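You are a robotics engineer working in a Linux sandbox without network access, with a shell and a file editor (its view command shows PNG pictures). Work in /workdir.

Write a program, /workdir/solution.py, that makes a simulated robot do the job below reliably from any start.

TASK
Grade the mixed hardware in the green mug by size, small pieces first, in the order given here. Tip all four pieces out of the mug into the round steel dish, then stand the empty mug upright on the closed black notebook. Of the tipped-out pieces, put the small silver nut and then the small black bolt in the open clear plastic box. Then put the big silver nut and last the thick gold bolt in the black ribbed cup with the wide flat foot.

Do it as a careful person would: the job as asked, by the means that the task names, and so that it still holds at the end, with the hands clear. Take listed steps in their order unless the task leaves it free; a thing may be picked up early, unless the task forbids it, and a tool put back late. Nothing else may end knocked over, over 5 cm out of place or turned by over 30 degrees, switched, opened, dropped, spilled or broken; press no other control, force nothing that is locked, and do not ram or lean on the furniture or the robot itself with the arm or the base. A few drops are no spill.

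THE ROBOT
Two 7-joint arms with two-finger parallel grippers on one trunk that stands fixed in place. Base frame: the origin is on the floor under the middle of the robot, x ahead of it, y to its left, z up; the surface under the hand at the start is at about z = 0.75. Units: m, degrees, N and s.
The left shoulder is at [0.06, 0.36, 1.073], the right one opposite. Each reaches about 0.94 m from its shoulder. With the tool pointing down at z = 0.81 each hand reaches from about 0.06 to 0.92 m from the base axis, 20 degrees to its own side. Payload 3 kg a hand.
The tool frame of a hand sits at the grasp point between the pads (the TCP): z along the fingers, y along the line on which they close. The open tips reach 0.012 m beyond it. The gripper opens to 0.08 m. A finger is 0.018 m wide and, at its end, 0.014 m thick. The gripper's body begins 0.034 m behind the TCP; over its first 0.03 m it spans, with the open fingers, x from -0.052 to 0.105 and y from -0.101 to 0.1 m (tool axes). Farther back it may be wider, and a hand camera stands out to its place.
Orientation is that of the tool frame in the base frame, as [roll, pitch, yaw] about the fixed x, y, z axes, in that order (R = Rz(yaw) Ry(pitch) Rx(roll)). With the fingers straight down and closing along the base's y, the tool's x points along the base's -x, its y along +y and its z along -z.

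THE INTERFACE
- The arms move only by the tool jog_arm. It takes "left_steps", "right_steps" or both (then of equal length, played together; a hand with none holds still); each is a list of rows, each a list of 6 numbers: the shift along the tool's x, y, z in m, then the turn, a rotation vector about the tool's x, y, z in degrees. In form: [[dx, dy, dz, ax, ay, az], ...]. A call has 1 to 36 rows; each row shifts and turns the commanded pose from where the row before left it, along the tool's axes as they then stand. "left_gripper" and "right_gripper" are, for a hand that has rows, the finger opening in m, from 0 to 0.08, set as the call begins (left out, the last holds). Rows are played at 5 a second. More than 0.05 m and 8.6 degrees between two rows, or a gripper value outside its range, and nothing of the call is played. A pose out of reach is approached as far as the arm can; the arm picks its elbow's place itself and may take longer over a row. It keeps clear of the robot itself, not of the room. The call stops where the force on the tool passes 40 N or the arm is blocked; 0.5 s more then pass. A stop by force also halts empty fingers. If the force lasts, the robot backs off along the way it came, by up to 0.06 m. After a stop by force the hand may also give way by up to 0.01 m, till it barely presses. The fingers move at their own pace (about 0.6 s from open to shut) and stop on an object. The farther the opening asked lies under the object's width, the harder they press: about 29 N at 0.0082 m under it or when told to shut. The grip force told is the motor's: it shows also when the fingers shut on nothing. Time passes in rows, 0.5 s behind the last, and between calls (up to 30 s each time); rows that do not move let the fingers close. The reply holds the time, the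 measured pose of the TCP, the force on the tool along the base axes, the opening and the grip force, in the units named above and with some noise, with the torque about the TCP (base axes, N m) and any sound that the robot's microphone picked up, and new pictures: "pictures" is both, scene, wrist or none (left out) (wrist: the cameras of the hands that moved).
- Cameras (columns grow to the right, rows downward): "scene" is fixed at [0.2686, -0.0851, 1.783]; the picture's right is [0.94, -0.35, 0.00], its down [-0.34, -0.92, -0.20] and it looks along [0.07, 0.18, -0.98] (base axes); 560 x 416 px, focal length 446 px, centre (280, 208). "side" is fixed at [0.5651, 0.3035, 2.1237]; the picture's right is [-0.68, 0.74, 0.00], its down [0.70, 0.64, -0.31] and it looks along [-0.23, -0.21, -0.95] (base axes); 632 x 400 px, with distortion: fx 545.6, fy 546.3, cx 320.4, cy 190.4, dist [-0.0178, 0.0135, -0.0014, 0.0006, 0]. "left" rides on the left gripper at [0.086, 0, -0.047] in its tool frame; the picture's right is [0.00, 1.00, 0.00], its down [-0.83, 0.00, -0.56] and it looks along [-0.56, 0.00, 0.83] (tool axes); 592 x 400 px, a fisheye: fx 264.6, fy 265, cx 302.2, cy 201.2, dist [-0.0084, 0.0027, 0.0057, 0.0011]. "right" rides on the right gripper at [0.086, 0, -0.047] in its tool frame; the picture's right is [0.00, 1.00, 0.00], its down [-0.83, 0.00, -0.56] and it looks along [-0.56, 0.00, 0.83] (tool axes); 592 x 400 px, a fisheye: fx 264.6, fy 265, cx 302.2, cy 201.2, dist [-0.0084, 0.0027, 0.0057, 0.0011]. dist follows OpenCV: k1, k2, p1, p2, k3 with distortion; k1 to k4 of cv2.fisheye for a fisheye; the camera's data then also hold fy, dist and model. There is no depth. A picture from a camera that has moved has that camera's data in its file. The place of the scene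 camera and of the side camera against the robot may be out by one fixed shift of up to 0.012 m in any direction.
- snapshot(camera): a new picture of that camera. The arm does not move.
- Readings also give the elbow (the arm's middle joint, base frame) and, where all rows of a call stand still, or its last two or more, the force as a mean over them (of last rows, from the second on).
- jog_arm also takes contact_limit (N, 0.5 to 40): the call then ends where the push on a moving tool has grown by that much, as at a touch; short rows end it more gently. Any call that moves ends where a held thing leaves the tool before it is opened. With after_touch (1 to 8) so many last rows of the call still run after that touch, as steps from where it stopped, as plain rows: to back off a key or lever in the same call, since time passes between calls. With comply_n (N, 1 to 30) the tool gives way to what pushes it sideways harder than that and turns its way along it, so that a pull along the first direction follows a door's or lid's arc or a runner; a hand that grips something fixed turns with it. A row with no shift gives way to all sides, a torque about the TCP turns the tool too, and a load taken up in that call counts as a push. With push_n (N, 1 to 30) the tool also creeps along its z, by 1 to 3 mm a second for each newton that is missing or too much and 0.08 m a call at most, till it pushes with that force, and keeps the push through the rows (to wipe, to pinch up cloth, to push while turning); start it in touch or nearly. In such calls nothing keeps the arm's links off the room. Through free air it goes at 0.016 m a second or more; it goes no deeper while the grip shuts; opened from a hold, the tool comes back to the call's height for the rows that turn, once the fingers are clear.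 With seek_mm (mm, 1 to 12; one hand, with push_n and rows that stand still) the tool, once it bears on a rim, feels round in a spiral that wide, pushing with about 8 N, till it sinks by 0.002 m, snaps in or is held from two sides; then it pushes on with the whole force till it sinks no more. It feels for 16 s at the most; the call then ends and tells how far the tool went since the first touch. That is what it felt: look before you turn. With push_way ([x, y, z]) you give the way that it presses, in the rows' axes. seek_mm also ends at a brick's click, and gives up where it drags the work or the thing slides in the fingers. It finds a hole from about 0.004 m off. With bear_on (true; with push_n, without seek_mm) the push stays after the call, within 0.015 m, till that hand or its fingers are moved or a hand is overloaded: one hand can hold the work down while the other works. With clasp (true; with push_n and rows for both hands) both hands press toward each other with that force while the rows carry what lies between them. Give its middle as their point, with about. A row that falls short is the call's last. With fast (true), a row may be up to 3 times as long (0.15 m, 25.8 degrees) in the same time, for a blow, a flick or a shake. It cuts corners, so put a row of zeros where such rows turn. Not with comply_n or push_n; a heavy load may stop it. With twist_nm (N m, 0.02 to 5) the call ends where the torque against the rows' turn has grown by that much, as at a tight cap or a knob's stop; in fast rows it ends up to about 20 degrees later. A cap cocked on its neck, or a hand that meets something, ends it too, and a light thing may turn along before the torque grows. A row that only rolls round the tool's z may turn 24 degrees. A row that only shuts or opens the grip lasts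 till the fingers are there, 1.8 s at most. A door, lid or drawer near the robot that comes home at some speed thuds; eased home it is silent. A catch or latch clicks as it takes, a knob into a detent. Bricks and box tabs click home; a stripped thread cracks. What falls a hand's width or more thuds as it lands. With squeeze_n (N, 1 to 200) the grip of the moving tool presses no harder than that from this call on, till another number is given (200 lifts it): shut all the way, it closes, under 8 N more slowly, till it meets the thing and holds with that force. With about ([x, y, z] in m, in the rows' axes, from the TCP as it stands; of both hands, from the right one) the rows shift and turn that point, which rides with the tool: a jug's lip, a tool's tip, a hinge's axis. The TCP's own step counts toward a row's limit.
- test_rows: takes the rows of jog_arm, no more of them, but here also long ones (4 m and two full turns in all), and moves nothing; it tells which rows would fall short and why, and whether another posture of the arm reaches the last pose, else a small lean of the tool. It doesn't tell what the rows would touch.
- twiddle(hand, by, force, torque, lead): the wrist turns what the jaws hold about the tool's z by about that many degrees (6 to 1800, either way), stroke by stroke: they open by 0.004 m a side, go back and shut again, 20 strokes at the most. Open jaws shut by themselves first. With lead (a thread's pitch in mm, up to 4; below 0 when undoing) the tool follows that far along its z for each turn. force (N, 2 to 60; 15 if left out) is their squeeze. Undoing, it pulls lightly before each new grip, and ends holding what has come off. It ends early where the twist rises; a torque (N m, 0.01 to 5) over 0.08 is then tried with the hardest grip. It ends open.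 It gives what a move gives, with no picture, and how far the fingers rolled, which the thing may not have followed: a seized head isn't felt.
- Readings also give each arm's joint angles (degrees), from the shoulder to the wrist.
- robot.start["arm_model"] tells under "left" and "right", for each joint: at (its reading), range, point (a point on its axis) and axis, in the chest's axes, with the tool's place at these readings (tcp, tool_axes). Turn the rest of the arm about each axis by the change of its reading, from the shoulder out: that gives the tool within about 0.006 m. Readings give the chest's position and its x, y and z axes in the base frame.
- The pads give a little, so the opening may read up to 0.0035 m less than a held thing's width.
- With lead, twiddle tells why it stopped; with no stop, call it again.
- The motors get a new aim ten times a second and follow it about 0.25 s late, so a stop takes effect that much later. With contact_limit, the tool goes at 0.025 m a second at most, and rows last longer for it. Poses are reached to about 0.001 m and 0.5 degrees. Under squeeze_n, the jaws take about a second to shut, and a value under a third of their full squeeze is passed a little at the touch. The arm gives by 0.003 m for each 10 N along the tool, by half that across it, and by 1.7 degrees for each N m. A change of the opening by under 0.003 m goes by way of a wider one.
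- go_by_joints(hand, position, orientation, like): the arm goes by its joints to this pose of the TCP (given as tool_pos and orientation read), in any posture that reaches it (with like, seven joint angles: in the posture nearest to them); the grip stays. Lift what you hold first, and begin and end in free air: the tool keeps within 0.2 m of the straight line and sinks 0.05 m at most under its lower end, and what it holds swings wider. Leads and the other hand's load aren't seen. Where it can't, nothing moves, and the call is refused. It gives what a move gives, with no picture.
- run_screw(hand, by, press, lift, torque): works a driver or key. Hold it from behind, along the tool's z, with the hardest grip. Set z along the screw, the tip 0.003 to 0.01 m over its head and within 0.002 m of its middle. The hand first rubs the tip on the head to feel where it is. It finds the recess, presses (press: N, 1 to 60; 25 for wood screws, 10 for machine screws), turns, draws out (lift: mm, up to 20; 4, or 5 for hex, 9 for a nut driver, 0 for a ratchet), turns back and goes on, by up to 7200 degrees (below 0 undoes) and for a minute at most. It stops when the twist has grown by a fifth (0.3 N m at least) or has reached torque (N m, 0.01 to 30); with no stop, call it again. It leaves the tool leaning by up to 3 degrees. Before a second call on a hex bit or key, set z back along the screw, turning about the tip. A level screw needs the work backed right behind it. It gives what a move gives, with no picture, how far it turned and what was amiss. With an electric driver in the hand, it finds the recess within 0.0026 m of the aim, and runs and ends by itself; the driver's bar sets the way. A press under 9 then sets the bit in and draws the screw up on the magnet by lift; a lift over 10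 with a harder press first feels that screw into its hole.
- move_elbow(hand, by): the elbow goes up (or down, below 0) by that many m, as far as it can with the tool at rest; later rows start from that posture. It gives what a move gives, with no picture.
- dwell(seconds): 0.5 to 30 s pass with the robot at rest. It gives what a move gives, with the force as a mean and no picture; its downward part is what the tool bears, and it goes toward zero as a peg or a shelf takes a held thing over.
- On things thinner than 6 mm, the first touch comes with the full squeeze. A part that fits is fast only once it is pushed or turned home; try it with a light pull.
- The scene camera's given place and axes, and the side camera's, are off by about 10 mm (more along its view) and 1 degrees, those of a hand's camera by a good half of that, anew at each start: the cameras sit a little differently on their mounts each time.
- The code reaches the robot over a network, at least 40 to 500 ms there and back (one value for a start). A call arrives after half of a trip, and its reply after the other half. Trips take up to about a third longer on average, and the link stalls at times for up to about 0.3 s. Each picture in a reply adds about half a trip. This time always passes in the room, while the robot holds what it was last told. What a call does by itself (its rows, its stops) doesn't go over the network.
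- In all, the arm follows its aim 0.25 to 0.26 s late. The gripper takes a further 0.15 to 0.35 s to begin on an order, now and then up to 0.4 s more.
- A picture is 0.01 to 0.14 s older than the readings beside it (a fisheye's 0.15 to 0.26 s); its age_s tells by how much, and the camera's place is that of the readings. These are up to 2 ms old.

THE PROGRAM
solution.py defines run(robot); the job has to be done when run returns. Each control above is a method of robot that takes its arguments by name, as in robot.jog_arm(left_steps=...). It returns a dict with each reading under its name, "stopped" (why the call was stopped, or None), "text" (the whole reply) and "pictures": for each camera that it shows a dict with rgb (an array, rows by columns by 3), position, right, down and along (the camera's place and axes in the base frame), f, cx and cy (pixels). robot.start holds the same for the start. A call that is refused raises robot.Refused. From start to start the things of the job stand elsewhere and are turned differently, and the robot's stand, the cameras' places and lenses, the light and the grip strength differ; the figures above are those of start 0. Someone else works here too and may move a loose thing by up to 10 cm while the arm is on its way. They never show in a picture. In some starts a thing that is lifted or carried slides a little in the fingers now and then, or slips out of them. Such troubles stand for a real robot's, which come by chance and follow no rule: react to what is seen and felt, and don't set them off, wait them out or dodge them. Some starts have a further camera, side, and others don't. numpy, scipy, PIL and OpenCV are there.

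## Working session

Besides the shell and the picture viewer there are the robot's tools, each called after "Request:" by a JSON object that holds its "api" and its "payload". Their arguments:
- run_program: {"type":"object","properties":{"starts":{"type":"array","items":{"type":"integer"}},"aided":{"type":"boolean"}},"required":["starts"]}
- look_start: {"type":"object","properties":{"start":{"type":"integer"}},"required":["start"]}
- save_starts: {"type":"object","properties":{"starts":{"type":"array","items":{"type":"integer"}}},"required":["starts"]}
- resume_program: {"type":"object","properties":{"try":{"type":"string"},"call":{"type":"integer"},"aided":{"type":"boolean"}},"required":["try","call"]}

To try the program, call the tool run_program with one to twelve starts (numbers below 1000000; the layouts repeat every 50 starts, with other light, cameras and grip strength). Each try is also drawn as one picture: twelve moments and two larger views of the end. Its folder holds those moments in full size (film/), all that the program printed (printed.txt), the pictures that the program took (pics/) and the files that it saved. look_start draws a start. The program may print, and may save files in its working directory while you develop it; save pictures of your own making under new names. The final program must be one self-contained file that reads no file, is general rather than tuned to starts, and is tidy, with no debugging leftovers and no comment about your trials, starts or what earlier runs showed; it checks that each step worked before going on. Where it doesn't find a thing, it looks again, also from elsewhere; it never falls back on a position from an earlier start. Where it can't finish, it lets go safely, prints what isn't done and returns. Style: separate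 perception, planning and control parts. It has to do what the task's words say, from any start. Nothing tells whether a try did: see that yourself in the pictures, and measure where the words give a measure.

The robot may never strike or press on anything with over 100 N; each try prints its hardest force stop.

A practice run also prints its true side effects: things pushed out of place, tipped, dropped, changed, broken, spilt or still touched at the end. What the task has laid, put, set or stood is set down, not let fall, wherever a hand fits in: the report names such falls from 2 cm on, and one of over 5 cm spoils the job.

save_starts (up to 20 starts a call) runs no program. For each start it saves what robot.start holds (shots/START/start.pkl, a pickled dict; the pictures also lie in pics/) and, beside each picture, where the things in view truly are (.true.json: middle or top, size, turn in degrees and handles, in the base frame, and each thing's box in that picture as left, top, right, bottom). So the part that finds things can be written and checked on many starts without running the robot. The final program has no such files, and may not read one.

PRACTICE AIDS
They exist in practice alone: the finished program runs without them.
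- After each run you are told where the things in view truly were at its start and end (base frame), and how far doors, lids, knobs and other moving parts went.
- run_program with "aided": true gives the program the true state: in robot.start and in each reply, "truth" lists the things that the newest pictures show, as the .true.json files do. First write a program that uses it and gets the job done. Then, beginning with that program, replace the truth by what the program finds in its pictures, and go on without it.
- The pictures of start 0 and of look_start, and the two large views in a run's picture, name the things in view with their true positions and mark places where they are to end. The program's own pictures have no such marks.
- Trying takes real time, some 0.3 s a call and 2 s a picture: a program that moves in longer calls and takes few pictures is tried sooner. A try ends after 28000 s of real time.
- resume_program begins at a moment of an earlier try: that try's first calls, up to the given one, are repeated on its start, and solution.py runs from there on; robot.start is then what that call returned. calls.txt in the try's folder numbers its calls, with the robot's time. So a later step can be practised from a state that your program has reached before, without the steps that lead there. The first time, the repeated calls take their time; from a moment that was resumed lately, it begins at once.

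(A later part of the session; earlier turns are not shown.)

```bash
cd /workdir && wc -l src/*.py && ls dev && ls | head -50
```

```text
   66 src/p0_base.py
   98 src/p1_view.py
   73 src/p2_mount.py
  226 src/p3_things.py
  245 src/p4_pieces.py
  306 src/p5_plan.py
  139 src/p6_control.py
  444 src/p7_job.py
 1597 total
base.py
build.py
calib.py
cam.py
ctl0.py
ds.py
e1.py
e2.py
e3.py
e4.py
e5.py
e6.py
e7.py
e8.py
ed.py
fix0.npy
hooks.py
kin.py
lg.sh
mont.py
pp.py
probe.py
resume.json
resume.py
sum.py
sv.py
t1.py
t10.py
t11.py
t12.py
t13.py
t14.py
t15.py
t16.py
t2.py
t3.py
t4.py
t5.py
t6.py
t7.py
t8.py
t9.py
tr.py
dev
pics
runs
shots
solution.py
src
start0
```

```bash
cd /workdir && cat src/p0_base.py src/p1_view.py src/p2_mount.py
```

```text
"""Tip the hardware out of the mug, stand the mug on the notebook and grade the pieces by size."""
import functools
import itertools
from dataclasses import dataclass

import cv2
import numpy as np
from scipy.optimize import least_squares
from scipy.spatial.transform import Rotation

# ======================================================================================
# Geometry
# ======================================================================================

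X, Y, UP = np.eye(3)
TIP = 0.012                                  # the finger tips lie this far beyond the TCP
PALM = 0.034                                 # and the palm this far behind it
PAD_HALF = 0.009                             # half the width of a finger
FINGER = 0.014                               # its thickness at the tip
FULL_OPEN = 0.08
CAMERA = np.array([0.086, 0.0, -0.047])      # the hand camera, in the tool frame


def unit(v):
    v = np.asarray(v, float)
    return v / np.maximum(np.linalg.norm(v, axis=-1, keepdims=True), 1e-12)


def turn(axis, degrees):
    return Rotation.from_rotvec(np.multiply.outer(degrees, axis), degrees=True).as_matrix()


def heading(degrees):
    a = np.radians(degrees)
    return np.stack([np.cos(a), np.sin(a), np.zeros_like(a)], -1)


def azimuth(v):
    return np.degrees(np.arctan2(v[1], v[0]))


def wrap(degrees, middle=0.0, period=360.0):
    """The equivalent angle that is nearest to middle."""
    return (degrees - middle + period / 2) % period + middle - period / 2


def at(point, z):
    return np.array([point[0], point[1], z])


def apart(a, b):
    """Distance on the plan."""
    return float(np.hypot(a[0] - b[0], a[1] - b[1]))


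def downward(yaw=0.0, pitch=0.0):
    """Fingers down with the camera behind them along yaw; pitch swings the camera up."""
    return turn(UP, yaw) @ turn(Y, pitch) @ np.diag([-1.0, 1.0, -1.0])


def camera_pose(eye, yaw, pitch):
    """The tool pose that puts the hand camera at eye."""
    axes = downward(yaw, pitch)
    return np.asarray(eye) - axes @ CAMERA, axes


# ======================================================================================
# Perception: pictures
# ======================================================================================

def blur(image, sigma):
    return cv2.GaussianBlur(image, (0, 0), sigma)


def disc(radius):
    return cv2.getStructuringElement(cv2.MORPH_ELLIPSE, (2 * int(radius) + 1,) * 2)


def fill_hull(image, pixels, value):
    cv2.fillConvexPoly(image, cv2.convexHull(np.round(pixels).astype(np.int32)), value)


def lookup(image, pixels, mode=cv2.INTER_LINEAR):
    """The image's values at a 2-D array of pixels; zero outside."""
    return cv2.remap(image, np.ascontiguousarray(pixels, np.float32), None, mode)


def tool_pose(reply, side):
    return (np.array(reply[side + "_tool_pos"]),
            Rotation.from_euler("xyz", reply[side + "_orientation"], degrees=True).as_matrix())


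class View:
    """A picture of a hand's fisheye camera, with the place that it was taken from."""

    def __init__(self, reply, side, mount=np.zeros(6)):
        picture = reply["pictures"][side]
        self.rgb = picture["rgb"]
        self.focal = np.array([picture["f"], picture["fy"]])
        self.middle = np.array([picture["cx"], picture["cy"]])
        self.lens = np.r_[picture["dist"][::-1], 1.0]
        self.given_eye = np.array(picture["position"])
        self.given_axes = Rotation.from_matrix(
            np.c_[picture["right"], picture["down"], picture["along"]]).as_matrix()
        self.tool = tool_pose(reply, side)
        self.opening = reply[side + "_width"]
        self.remount(mount)

    def remount(self, mount):
        """Applies the camera's error on its mount: a shift and a rotation vector."""
        self.eye = self.given_eye + self.given_axes @ mount[:3]
        self.axes = self.given_axes @ Rotation.from_rotvec(mount[3:6]).as_matrix()
        rows, columns = np.indices(self.rgb.shape[:2])
        clear = (np.hypot(columns - self.middle[0], rows - self.middle[1]) < 280).astype(np.uint8)
        clear[:2] = 0
        outline = [(-0.003, 0.015), (0.017, 0.015), (0.032, -0.02), (0.032, -PALM), (-0.003, -PALM)]
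        for sign in (-1, 1):
            finger = [(x, sign * (self.opening / 2 + y), z) for x in (-0.013, 0.013) for y, z in outline]
            fill_hull(clear, self.project(self.tool[0] + finger @ self.tool[1].T), 0)
        palm = self.project(self.tool[0] + self.tool[1] @ [0.022, 0.0, -PALM])
        clear[rows > palm[1] - 8 - 0.0006 * (columns - palm[0]) ** 2] = 0
        self.clear = clear

    def project(self, points):
        local = (np.asarray(points) - self.eye) @ self.axes
        radius = np.hypot(local[..., 0], local[..., 1]) + 1e-12
        angle = np.minimum(np.arctan2(radius, local[..., 2]), 1.5)
        scale = angle * np.polyval(self.lens, angle * angle) / radius
        return local[..., :2] * scale[..., None] * self.focal + self.middle


class Sheet:
    """A view redrawn as a map of a level square: rows run along y, columns along x."""

    def __init__(self, view, middle, half, pitch):
        self.eye, self.pitch = view.eye, pitch
        self.corner = np.asarray(middle) - [half, half, 0.0]
        rows, columns = np.indices((int(round(2 * half / pitch)) + 1,) * 2)
        self.points = self.corner + pitch * np.dstack([columns, rows, 0 * rows])
        pixels = view.project(self.points)
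        self.rgb = np.maximum(lookup(view.rgb.astype(np.float32), pixels, cv2.INTER_CUBIC), 0)
        self.log = np.log(self.rgb + 6)
        self.clear = lookup(view.clear, pixels, cv2.INTER_NEAREST)
        reach = np.linalg.norm(self.points - self.eye, axis=-1)
        self.grain = reach * reach / abs(self.eye[2] - self.corner[2]) / view.focal[0]

    def pixel(self, points):
        """Where points of any height appear on the map."""
        ray = points - self.eye
        on_plane = self.eye[:2] + ray[..., :2] * ((self.corner[2] - self.eye[2]) / ray[..., 2:])
        return (on_plane - self.corner[:2]) / self.pitch

    def edges(self, faint, sigma=1.0):
        """Sharp edges as (cos, sin) of twice their direction; contrast counts up to about faint."""
        smooth = blur(self.log, sigma)
        gy, gx = np.gradient(smooth, axis=(0, 1))
        xx, yy, xy = (gx * gx).mean(2), (gy * gy).mean(2), (gx * gy).mean(2)
        strength = np.sqrt(xx + yy) + 1e-6
        around = blur(strength, 2.5 * sigma)
        field = np.dstack([yy - xx, -2 * xy]) / (strength * (around + faint * 0.25 / sigma))[..., None]
        field -= blur(field, 3.5 * sigma)
        return field * cv2.erode(self.clear, disc(3 * sigma))[..., None]


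# ======================================================================================
# Perception: how a hand camera really sits on its mount
# ======================================================================================

def grain_matches(views, table, pitch, reach, plain_only):
    """Pairs of points of the table's plane at which two views show the same patch of it."""
    half = 16
    middle = np.mean([at(view.tool[0], table) for view in views], 0)
    window = np.ones((2 * half + 1,) * 2, np.uint8)
    sheets = [Sheet(view, middle, 0.35, pitch) for view in views]
    textures, usable = [], []
    for sheet in sheets:
        bright = sheet.log.mean(2)
        textures.append(blur(bright, 1.0) - blur(bright, 5.0))
        good = cv2.erode(sheet.clear * (sheet.grain < 0.0023), window) > 0
        if plain_only:
            good &= cv2.morphologyEx(bright, cv2.MORPH_GRADIENT, window) < 0.6
        usable.append(good)
    margin = half + reach
    steps = range(margin, len(textures[0]) - margin, half)
    matches = []
    for (i, j), row, column in itertools.product(itertools.combinations(range(len(views)), 2), steps, steps):
        if not (usable[i][row, column] and usable[j][row, column]):
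            continue
        patch = textures[i][row - half:row + half + 1, column - half:column + half + 1]
        area = textures[j][row - margin:row + margin + 1, column - margin:column + margin + 1]
        likeness = cv2.matchTemplate(area, patch, cv2.TM_CCOEFF_NORMED)
        _, peak, _, (u, v) = cv2.minMaxLoc(likeness)
        if peak < 0.6 or min(u, v) < 1 or max(u, v) > 2 * reach - 1:
            continue
        n = likeness[v - 1:v + 2, u - 1:u + 2]
        mixed = (n[2, 2] - n[2, 0] - n[0, 2] + n[0, 0]) / 4
        curvature = -np.array([[n[1, 0] + n[1, 2] - 2 * peak, mixed], [mixed, n[0, 1] + n[2, 1] - 2 * peak]])
        sharpness, ways = np.linalg.eigh(curvature)
        if sharpness[0] > 1e-4:
            slope = np.array([n[1, 2] - n[1, 0], n[2, 1] - n[0, 1]]) / 2
            shift = np.clip(np.linalg.solve(curvature, slope), -1, 1) + [u - reach, v - reach]
            trust = np.maximum(sharpness - 0.25 * (1 - peak), 1e-5) / (1.03 - peak)
            point = sheets[i].points[row, column]
            matches.append((i, j, (point - views[i].eye) @ views[i].axes,
                            (point + at(shift * pitch, 0) - views[j].eye) @ views[j].axes, (ways * np.sqrt(trust)).T))
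    return [np.array(column) for column in zip(*matches)]


def calibrate(views, table):
    """The mount's error and the table's height under which all views agree on the wood's grain."""
    eyes, frames = np.array([v.given_eye for v in views]), np.array([v.given_axes for v in views])
    prior = np.r_[np.zeros(6), table]
    spread = np.array([0.008] * 3 + [0.012] * 3 + [0.005])
    guess = prior

    def on_table(x, index, rays):
        eye = eyes[index] + frames[index] @ x[:3]
        way = np.einsum("nij,nj->ni", frames[index], Rotation.from_rotvec(x[3:6]).apply(rays))
        return (eye + way * ((x[6] - eye[:, 2:]) / way[:, 2:]))[:, :2]

    for pitch, reach, plain_only, noise in ((0.002, 18, False, 0.003), (0.001, 8, True, 0.001), (0.001, 4, True, 0.0004)):
        matches = grain_matches(views, guess[6], pitch, reach, plain_only)
        if not matches:
            break
        i, j, first, second, weights = matches

        def misfit(x, scale):
            gaps = np.einsum("nij,nj->ni", weights, on_table(x, i, first) - on_table(x, j, second))
            return np.r_[gaps.ravel() / scale, (x - prior) / spread]

        for scale in (4 * noise, 2 * noise, noise):
            guess = least_squares(misfit, guess, loss="cauchy", x_scale=spread, args=(scale,)).x
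        for view in views:
            view.remount(guess)
    return guess[:6], guess[6]
```

```bash
cd /workdir && cat src/p3_things.py src/p4_pieces.py
```

```text
# ======================================================================================
# Perception: mug, dish, notebook, box and cup
# ======================================================================================

@dataclass(frozen=True)
class Outline:
    """A level rectangle with round corners (or a circle), at a height over the thing's foot."""
    z: float
    half_x: float
    half_y: float
    corner: float

    def distance(self, points):
        """Signed distance on the plan: below zero inside."""
        q = np.abs(points[..., :2]) - [self.half_x - self.corner, self.half_y - self.corner]
        return np.linalg.norm(np.maximum(q, 0), axis=-1) + np.minimum(q.max(-1), 0) - self.corner

    def points(self, count):
        ways = heading(np.arange(0.01, 360, 7.5))
        loop = np.sign(ways) * [self.half_x - self.corner, self.half_y - self.corner, 0] + self.corner * ways
        loop = np.vstack([loop, loop[:1]]) + self.z * UP
        run = np.r_[0, np.cumsum(np.linalg.norm(np.diff(loop, axis=0), axis=1))]
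        return np.stack([np.interp(np.arange(count) * run[-1] / count, run, column) for column in loop.T], 1)


def circle(z, radius):
    return Outline(z, radius, radius, radius)


@dataclass(frozen=True)
class Shape:
    """How a thing looks and what room it takes."""
    name: str
    top: Outline
    base: Outline
    tint: str
    weights: tuple      # of the cues: top edge, base edge, step of the tint at the top, tint in the base
    enough: float       # the least score that counts as seen
    walls: tuple        # outlines from the floor's edge up over the rim

    def skin(self):
        """Points on its walls and rim."""
        loops = [wall.points(150) for wall in self.walls]
        return np.vstack([np.linspace(low, high, 2 + int(np.linalg.norm(high - low, axis=1).max() / 0.004)).reshape(-1, 3)
                          for low, high in zip(loops, loops[1:])])


MUG = Shape("green mug", circle(0.095, 0.0378), circle(0.03, 0.039), "green", (0.7, 0.0, 0.0, 0.6), 0.22,
            (circle(0.006, 0.032), circle(0.095, 0.035), circle(0.095, 0.04), circle(0.088, 0.078)))
DISH = Shape("steel dish", circle(0.0425, 0.074), circle(0.0135, 0.0625), "dim", (0.8, 0.5, 0.3, 0.1), 0.24,
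             (circle(0.0135, 0.061), circle(0.042, 0.071), circle(0.042, 0.075)))
NOTEBOOK = Shape("black notebook", Outline(0.012, 0.076, 0.105, 0.004), Outline(0.012, 0.07, 0.1, 0.004),
                 "black", (0.3, 0.0, 0.4, 0.5), 0.28,
                 (Outline(0.013, 0.072, 0.1, 0.004), Outline(0.013, 0.079, 0.106, 0.004)))
BOX = Shape("clear box", Outline(0.058, 0.081, 0.045, 0.022), Outline(0.002, 0.068, 0.032, 0.014),
            "pale", (0.5, 0.3, 0.9, 0.1), 0.35,
            (Outline(0.003, 0.063, 0.028, 0.012), Outline(0.061, 0.074, 0.039, 0.017), Outline(0.061, 0.081, 0.045, 0.022)))
CUP = Shape("black cup", circle(0.024, 0.028), circle(0.003, 0.035), "black", (0.5, 0.5, 0.0, 0.4), 0.53,
            (circle(0.003, 0.025), circle(0.024, 0.025), circle(0.024, 0.029)))
PATCH = Shape("table", circle(0.0, 0.075), circle(0.0, 0.075), "", (), 0.0, (circle(0.0, 0.07),))


@dataclass
class Thing:
    shape: Shape
    foot: np.ndarray
    yaw: float
    score: float

    @property
    def rim(self):
        return self.foot + max(wall.z for wall in self.shape.walls) * UP

    @property
    def floor(self):
        return self.foot + self.shape.walls[0].z * UP

    def distance(self, points, outline):
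        return outline.distance((points - self.foot) @ turn(UP, self.yaw))

    def holds(self, point, margin=0.0):
        return self.distance(point, self.shape.top) < -margin

    def cloud(self):
        return self.foot + self.shape.skin @ turn(UP, self.yaw).T


@functools.lru_cache(maxsize=32)
def tint_map(view, tint):
    """How green, black, dim or pale each pixel is beside the wood, which fills most of a picture."""
    log = np.log(blur(view.rgb.astype(np.float32), 1.0) + 6)
    seen = log[view.clear > 0][::7]
    woody = seen[seen.mean(1) > np.percentile(seen.mean(1), 55)]
    red, green, blue = np.moveaxis(log - np.median(woody, 0), 2, 0)
    if tint == "green":
        return np.clip((green - np.maximum(red, blue)) / 0.3 - 0.5, 0, 1)
    if tint == "black":
        return np.clip(-green / 0.4 - 2.0, 0, 1) * (green - red < 0.6)
    if tint == "dim":
        return np.clip(-green / 0.7, 0, 1) * (green > -1.5)
    return np.clip((blue - red + 0.05) / 0.17, 0, 1.3) * (green > -0.6) * (blue - red < 0.35)


def level_cues(views, shape, middle, span, pitch):
    """Edges and tint on the levels of the shape's two outlines, averaged over the views."""
    cues = np.zeros((2, 2 * span + 1, 2 * span + 1, 4), np.float32)
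    for view in views:
        sheet = Sheet(view, middle + shape.top.z * UP, span * pitch, pitch)
        weight = (sheet.clear / (1 + (sheet.grain / 0.0018) ** 4)).astype(np.float32)
        pixels = view.project(sheet.points)
        if shape is not MUG:
            weight *= 1 - cv2.dilate(lookup(tint_map(view, "green"), pixels), disc(0.003 / pitch))
        tint = lookup(tint_map(view, shape.tint), pixels)
        layer = np.dstack([sheet.edges(0.1, 1.2), tint, np.ones_like(tint)]) * weight[..., None]
        cues[0] += layer
        cues[1] += lookup(layer, sheet.pixel(sheet.points + (shape.base.z - shape.top.z) * UP))
    return cues / (cues[..., 3:] + 0.2)


def match_shape(views, shape, middle, reach, pitch, yaws, taken=()):
    """The place within reach of middle, on its level, where the shape's outlines and tint fit best."""
    size = int((np.hypot(shape.top.half_x, shape.top.half_y) + 0.01) / pitch)
    span = int(reach / pitch) + size
    grid = pitch * np.dstack(np.meshgrid(np.arange(-span, span + 1), np.arange(-span, span + 1), 0))
    stencil = grid[span - size:span + size + 1, span - size:span + size + 1]
    top, base = level_cues(views, shape, middle, span, pitch)
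    free = np.ones(grid.shape[:2], bool)
    for thing in taken:
        free &= thing.distance(middle + grid, thing.shape.top) > 0.02

    def mean(image, where):
        return cv2.filter2D(image, -1, where / np.abs(where).sum())

    def edge(cue, distance):
        band = np.exp(-0.5 * (distance / (0.6 * pitch)) ** 2)
        normal = 2 * np.arctan2(*np.gradient(distance))
        return -sum(cv2.filter2D(cue[..., i], -1, band * wave(normal) / band.sum())
                    for i, wave in enumerate((np.cos, np.sin)))

    best = Thing(shape, middle, 0.0, -1.0)
    for yaw in yaws:
        above, below = (outline.distance(stencil @ turn(UP, yaw)) for outline in (shape.top, shape.base))
        inner, outer = np.abs(above + 0.0035) < 0.0035, np.abs(above - 0.0035) < 0.0035
        seen = [mean(top[..., 3], band) for band in (inner, outer)]
        step = (mean(top[..., 2], inner) / (seen[0] + 0.01) - mean(top[..., 2], outer) / (seen[1] + 0.01)) * seen[1]
        cues = edge(top, above), edge(base, below), step, mean(base[..., 2], below < 0)
        score = sum(weight * cue for weight, cue in zip(shape.weights, cues)) * free
        _, peak, _, (u, v) = cv2.minMaxLoc(score[size:-size, size:-size])
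        if peak > best.score:
            best = Thing(shape, middle + grid[v + size, u + size], yaw, peak)
    return best


def best_match(views, shape, middle, reach, yaws, enough, taken=()):
    """Matches a shape first coarsely and then finely; None if it fits too poorly."""
    round_ = shape.top.corner == shape.top.half_x
    rough = match_shape(views, shape, middle, reach, 0.002, [0.0] if round_ else yaws, taken)
    if rough.score < enough:
        return None
    fine = match_shape(views, shape, rough.foot, 0.005, 0.0008, [0.0] if round_ else rough.yaw + np.arange(-6, 6.1, 2.0))
    fine.score = rough.score
    return fine


def find_thing(views, shape, middle, reach, taken=()):
    """Finds a thing whose foot is level with middle and within reach of it; None if unseen."""
    return best_match(views, shape, middle, reach, np.arange(0, 180, 7.5), shape.enough, taken)


def find_again(views, thing):
    """A known thing as fresh views show it; None if it no longer stands there."""
    seen = best_match(views, thing.shape, thing.foot, 0.025, [thing.yaw], 0.4 * thing.shape.enough)
    return seen if seen and apart(seen.foot, thing.foot) < 0.012 else None


def is_there(view, thing):
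    """Whether a single low view bears out the place of a thing."""
    return match_shape([view], thing.shape, thing.foot, 0.004, 0.002, [thing.yaw]).score > 0.6 * thing.shape.enough


def handle_side(views, mug):
    """The azimuth at which the handle stands out from the mug."""
    angles = np.arange(0, 360, 3.0)
    loop = np.array([(0.052, 0.081), (0.060, 0.081), (0.067, 0.075), (0.072, 0.066), (0.073, 0.055)])
    points = mug.foot + heading(angles)[:, None] * loop[:, :1] + loop[:, 1:] * UP
    body = np.vstack([at(mug.foot, z) + 0.041 * heading(angles) for z in (mug.foot[2], mug.rim[2])])
    votes = 0.0
    for view in views:
        green = (tint_map(view, "green") - 0.3) * view.clear
        fill_hull(green, view.project(body), 0)
        votes = votes + lookup(green, view.project(points)).mean(1)
    return angles[np.argmax(sum(np.roll(votes, k) for k in range(-2, 3)))]


def best_silhouette(view, poses):
    """Which of these poses of the mug covers the picture's green best, and how well."""
    green = (tint_map(view, "green") - 0.5) * view.clear
    ring = MUG.base.corner * heading(np.arange(0, 360, 10.0))
    body = np.vstack([ring - 0.002 * UP, ring - 0.083 * UP, 0.87 * ring - MUG.top.z * UP])
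    fits = []
    for rim, axes in poses:
        cover = np.zeros_like(view.clear)
        fill_hull(cover, view.project(rim + body @ axes.T), 1)
        inside = green[(cover & view.clear) > 0]
        fits.append((inside.sum(), inside.sum() / (0.5 * inside.size + 1)))
    best = int(np.argmax([total for total, _ in fits]))
    return best, fits[best][1]


def mug_in_hand(view, hold):
    """The held mug's pose in the tool frame: it may have pivoted or slid between the pads."""
    holds = [(turn(Y, pivot) @ (hold[0] - slide * hold[1][:, 2]), turn(Y, pivot) @ hold[1])
             for pivot in np.arange(-40, 41, 2.0) for slide in np.arange(-4, 9, 2) / 1000]
    place, axes = view.tool
    best, share = best_silhouette(view, [(place + axes @ rim, axes @ own) for rim, own in holds])
    return holds[best] if share > 0.6 else hold


def mug_is_there(view, mug):
    """Whether a view from the side shows the mug where it is known to stand."""
    shifts = 0.002 * np.array([(x, y, 0) for x in range(-6, 7) for y in range(-6, 7)])
    best, share = best_silhouette(view, [(mug.rim + shift, np.eye(3)) for shift in shifts])
    return share > 0.6 and np.linalg.norm(shifts[best]) < 0.008


# ======================================================================================
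# Perception: the nuts and bolts
# ======================================================================================

class Hardware:
    """The shape of a hexagon nut or bolt. Its z is its axis; a bolt's head is at the low end."""

    def __init__(self, name, flats, height, bore=0.0, shank=0.0, length=0.0, tint=None, enough=0.0):
        self.name, self.flats, self.height, self.shank, self.tint = name, flats, height, shank, tint
        self.length, self.enough, self.narrowest = height + length, enough, shank or height
        low, end = -self.length / 2, self.length / 2
        high = low + height
        sides = heading(np.arange(6) * 60.0)
        corners = heading(np.arange(6) * 60.0 + 30) * flats / np.sqrt(3) * 0.98
        spacing = flats / 6.5
        edges = []

        def line(a, b, first, second, radius=0.0):
            count = max(2, int(round(np.linalg.norm(b - a) / spacing)))
            for part in (np.arange(count) + 0.5) / count:
                edges.append(np.r_[a + part * (b - a), (b - a) / count, first, second, radius])

        def ring(radius, z, face):
            for angle in np.arange(12) * 30.0:
                along = heading(angle + 90) * np.pi * radius / 6
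                edges.append(np.r_[at(radius * heading(angle), z), along, face, face, 0.0])

        for i in range(6):
            line(at(corners[i - 1], low), at(corners[i], low), sides[i], -UP)
            line(at(corners[i - 1], high), at(corners[i], high), sides[i], UP)
            line(at(corners[i], low), at(corners[i], high), sides[i], sides[(i + 1) % 6])
        self.parts = [np.vstack([corners + low * UP, corners + high * UP])]
        if shank:
            for radius in (-shank / 2, shank / 2):
                line(high * UP, end * UP, UP, -UP, radius)
            ring(shank / 2 * 0.9, end, UP)
            rod = heading(np.arange(8) * 45.0) * shank / 2
            self.parts.append(np.vstack([rod + high * UP, rod + end * UP]))
        else:
            ring(bore / 2, low, -UP)
            ring(bore / 2, high, UP)
        self.edges = np.array(edges, np.float32)
        self.hull = np.vstack(self.parts)
        self.core = np.outer(np.linspace(low + 0.002, end - 0.002, 8), UP).astype(np.float32)
        self.skin = np.vstack([self._skin(part) for part in self.parts])

    @staticmethod
    def _skin(part):
        """Points about a millimetre apart on the side of a prism."""
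        low, high = np.split(part, 2)
        share = np.linspace(0, 1, 6, endpoint=False)[:, None, None]
        loop = (low + share * (np.roll(low, 1, 0) - low)).reshape(-1, 3)
        rise = high[0, 2] - low[0, 2]
        return np.vstack([loop + z * UP for z in np.linspace(0, rise, int(rise / 0.0015) + 2)])

    def attitudes(self):
        """A coarse set of the ways in which it may lie or lean, as rotation matrices."""
        if self.shank:
            table = [(95, 360, 36, (30,)), (65, 360, 18, (30,)), (120, 360, 18, (30,)),
                     (35, 360, 10, (30,)), (150, 360, 10, (30,)), (0, 60, 3, (0,))]
        else:
            table = [(0, 60, 5, (0,)), (90, 180, 15, (0,)), (25, 360, 10, (0, 30)), (55, 360, 12, (0, 30))]
        return np.array([turn(UP, yaw) @ turn(Y, tilt) @ turn(UP, roll) for tilt, span, count, rolls in table
                         for yaw in np.arange(count) * span / count for roll in rolls], np.float32)


SMALL_NUT = Hardware("small silver nut", 0.010, 0.005, bore=0.0051, enough=0.22)
BIG_NUT = Hardware("big silver nut", 0.017, 0.008, bore=0.0086, enough=0.18)
BLACK_BOLT = Hardware("small black bolt", 0.008, 0.0035, shank=0.005, length=0.025, tint="black", enough=0.65)
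GOLD_BOLT = Hardware("thick gold bolt", 0.013, 0.0053, shank=0.008, length=0.030, tint="gold", enough=0.5)


@dataclass
class Piece:
    kind: Hardware
    middle: np.ndarray
    axes: np.ndarray
    score: float

    def placed(self, points):
        return self.middle + points @ self.axes.T

    def cloud(self):
        return self.placed(self.kind.skin)

    @property
    def bottom(self):
        return self.placed(self.kind.hull)[:, 2].min()

    @property
    def stands(self):
        """Whether a bolt stands on end, or a nut on edge."""
        return abs(self.axes[2, 2]) > 0.8 if self.kind.shank else abs(self.axes[2, 2]) < 0.5


def gap_between(a, b):
    return np.linalg.norm(a.cloud()[::3, None] - b.cloud()[None, ::3], axis=-1).min()


def lies_deep(piece, vessel):
    """Whether a piece has come down into a vessel, and is not perched on its rim or on another piece."""
    return piece.bottom < vessel.floor[2] + 0.013


class CloseUp(Sheet):
    """A fine map of a spot with loose hardware, with the cues that the pieces are fitted to."""

    def __init__(self, view, middle, half):
        super().__init__(view, middle, half, 0.0004)
        self.fields = {"coarse": self.edges(0.3, 1.9), "fine": self.edges(0.2, 1.0)}
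        smooth = blur(self.log, 1.0)
        yellow = smooth @ np.float32([-0.55, 1.0, -0.45])
        yellow -= np.median(yellow[self.clear > 0]) if self.clear.any() else 0.0
        bright = smooth.mean(2)
        dark = cv2.morphologyEx(bright, cv2.MORPH_CLOSE, np.ones((33, 33), np.uint8)) - bright
        gold = np.clip(yellow / 0.12 - 0.4, 0, 1) * (smooth[..., 0] > smooth[..., 1] - 0.05)
        self.tints = {"gold": gold * self.clear, "black": np.clip(dark / 0.6 - 0.8, 0, 1) * (1 - gold) * self.clear}
        self.taken = np.zeros(bright.shape, np.float32)

    def explain(self, piece):
        """Takes a fitted piece out of the cues, so that no other is fitted to it."""
        cover = np.zeros(self.clear.shape, np.uint8)
        for part in piece.kind.parts:
            fill_hull(cover, self.pixel(piece.placed(part)), 1)
        self.taken = np.maximum(self.taken, cover)
        for field in self.fields.values():
            field[cv2.dilate(cover, disc(1)) > 0] = 0

    def ignore(self, loop):
        """Takes the edge along a known closed line out of the cues."""
        line = cv2.polylines(np.zeros_like(self.clear), [np.round(self.pixel(loop)).astype(np.int32)], True, 1, 7)
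        for field in self.fields.values():
            field[line > 0] *= 0.3

    def agreement(self, kind, middles, axes, scale):
        """For each pose: edge support, length of visible edge, and share of the wanted tint."""
        edges = kind.edges
        offset = (middles - self.eye).astype(np.float32)
        towards = unit(np.einsum("hi,hij->hj", -offset, axes)).astype(np.float32)
        seen = (towards @ edges[:, 6:9].T > 0) | (towards @ edges[:, 9:12].T > 0)
        rays = offset[:, :, None] + (axes.reshape(-1, 3) @ edges[:, :3].T).reshape(len(axes), 3, -1)
        along = (axes.reshape(-1, 3) @ edges[:, 3:6].T).reshape(rays.shape)
        if kind.shank:
            rays += unit(np.cross(axes[:, :, 2], offset)).astype(np.float32)[:, :, None] * edges[:, 12]
        sx, sy = rays[:, 0] / rays[:, 2], rays[:, 1] / rays[:, 2]
        depth = np.float32((self.corner[2] - self.eye[2]) / self.pitch)
        foot = ((self.eye - self.corner)[:2] / self.pitch).astype(np.float32)
        field = cv2.remap(self.fields[scale], foot[0] + depth * sx, foot[1] + depth * sy, cv2.INTER_LINEAR)
        tx, ty = along[:, 0] - sx * along[:, 2], along[:, 1] - sy * along[:, 2]
        size = np.sqrt(tx * tx + ty * ty) + np.float32(1e-7)
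        support = (seen * ((tx * tx - ty * ty) * field[..., 0] + 2 * tx * ty * field[..., 1]) / size).sum(1)
        core = self.pixel(middles[:, None] + np.swapaxes(axes @ kind.core.T, 1, 2))
        tint = lookup(self.tints[kind.tint], core).mean(1) if kind.tint else -0.1 * lookup(self.taken, core).mean(1)
        return support, (seen * size).sum(1), tint


def pose_scores(maps, kind, spots, axes, scale):
    """Scores poses given as spots (x, y, height of the lowest point over the floor) and axes."""
    lowest = (axes[:, 2] @ kind.hull.T).min(1)
    middles = spots + np.outer(maps[0].corner[2] - lowest, UP)
    scores = np.empty(len(spots))
    for i in range(0, len(spots), 2000):
        part = slice(i, i + 2000)
        support, length, tint = np.mean([m.agreement(kind, middles[part], axes[part], scale) for m in maps], 0)
        usual = 0.4 * np.linalg.norm(kind.edges[:, 3:6], axis=1).sum()
        scores[part] = support / np.sqrt(length * usual) + 0.6 * tint
    return scores - 12 * np.abs(spots[:, 2]), middles


def likely_spots(maps, kind, radius):
    """The places where the pictures show something that might be this piece; a bolt may also lie on top of another."""
    floor = maps[0].points[::4, ::4]
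    inside = np.linalg.norm(floor - maps[0].points.mean((0, 1)), axis=-1) < radius
    if kind.tint:
        cues, heights, count = [m.tints[kind.tint] for m in maps], (0.004, 0.011, 0.018), 150
    else:
        cues = [blur(np.linalg.norm(m.fields["fine"], axis=2) ** 2, 0.35 * kind.flats / m.pitch) for m in maps]
        heights, count = (0.7 * kind.height,), 900
    interest = np.max([np.mean([lookup(cue, m.pixel(floor + z * UP)) for cue, m in zip(cues, maps)], 0)
                       for z in heights], 0)
    spots = floor[inside][np.argsort(-interest[inside])[:count]] * [1, 1, 0]
    return np.vstack([spots, spots + 0.013 * UP]) if kind.shank else spots


def fit_piece(maps, kind, radius):
    """The pose of this piece that agrees best with all the maps."""
    places, attitudes = likely_spots(maps, kind, radius), kind.attitudes()
    spots, axes = np.repeat(places, len(attitudes), 0), np.tile(attitudes, (len(places), 1, 1))
    for some, keep in ((maps[::2], 4000), (maps, 400)):
        best = np.argsort(-pose_scores(some, kind, spots, axes, "coarse")[0])[:keep]
        spots, axes = spots[best], axes[best]
    rank = [np.sum(np.linalg.norm(spots[:i] - spot, axis=1) < 0.005) for i, spot in enumerate(spots)]
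    seeds = np.flatnonzero(np.array(rank) < 10)[:48]
    spots, axes = spots[seeds], axes[seeds]
    random = np.random.default_rng(0)
    for step, size in enumerate(np.geomspace(1.0, 0.12, 20)):
        shape = (len(spots), 30, 3)
        change = random.normal(size=(2,) + shape) * (random.random((2,) + shape) < 0.6) * size
        change[:, :, 0] = 0
        tried = spots[:, None] + 0.0012 * change[0]
        tried[..., 2] = np.maximum(tried[..., 2], -0.0015)
        twist = change[1] * [0.003 / kind.length if kind.shank else 0.18, 0.003 / kind.length if kind.shank else 0.18, 0.2]
        turned = axes[:, None] @ Rotation.from_rotvec(twist.reshape(-1, 3)).as_matrix().reshape(shape + (3,))
        tried, turned = tried.reshape(-1, 3), turned.reshape(-1, 3, 3).astype(np.float32)
        scores, middles = pose_scores(maps, kind, tried, turned, "coarse" if step < 5 else "fine")
        best = scores.reshape(shape[:2]).argmax(1) + shape[1] * np.arange(shape[0])
        best = best[np.argsort(-scores[best])[:48 if step < 11 else 12]]
        spots, axes = tried[best], turned[best]
    return Piece(kind, middles[best[0]], axes[0].astype(float), float(scores[best[0]]))


def find_pieces(views, kinds, site):
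    """Those of these kinds that lie on the floor of a site. The big and the clear ones are fitted first."""
    radius = site.shape.walls[0].half_x
    maps = [CloseUp(view, site.floor, radius + 0.03) for view in views]
    if site.shape is not PATCH:
        for m in maps:
            m.ignore(site.foot + site.shape.base.points(90) @ turn(UP, site.yaw).T)
    paling = 0.65 if site.shape is BOX else 1.0      # the box's high walls keep the camera far from its floor
    found, fits, wanted = {}, {}, list(kinds)
    while wanted:
        big = [kind for kind in wanted if kind in (GOLD_BOLT, BIG_NUT)]
        fits = {kind: fits.get(kind) or fit_piece(maps, kind, radius) for kind in big or wanted}
        piece = fits.pop(max(fits, key=lambda kind: fits[kind].score - kind.enough))
        wanted.remove(piece.kind)
        if piece.score > paling * piece.kind.enough and site.holds(piece.middle):
            found[piece.kind] = piece
            for m in maps:
                m.explain(piece)
            fits = {kind: fit for kind, fit in fits.items() if gap_between(fit, piece) > 0.004}
    floating = min([piece.bottom - site.floor[2] for piece in found.values()] + [0.0045])
    for piece in found.values():                     # the lowest piece truly lies on the floor
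        piece.middle = piece.middle - floating * UP
    return found


def mug_is_empty(view, mug):
    """Whether the floor of the mug is plain."""
    sheet = Sheet(view, mug.floor, 0.04, 0.0007)
    bright = sheet.log.mean(2)
    sight = sheet.points + (view.eye - sheet.points) * (mug.rim[2] - mug.floor[2]) / (view.eye[2] - mug.floor[2])
    floor = (mug.distance(sheet.points, MUG.walls[0]) < -0.007) & (mug.distance(sight, MUG.walls[1]) < -0.005)
    return np.abs(blur(bright, 1.2) - blur(bright, 3.5))[floor].max(initial=0.0) < 0.22
```

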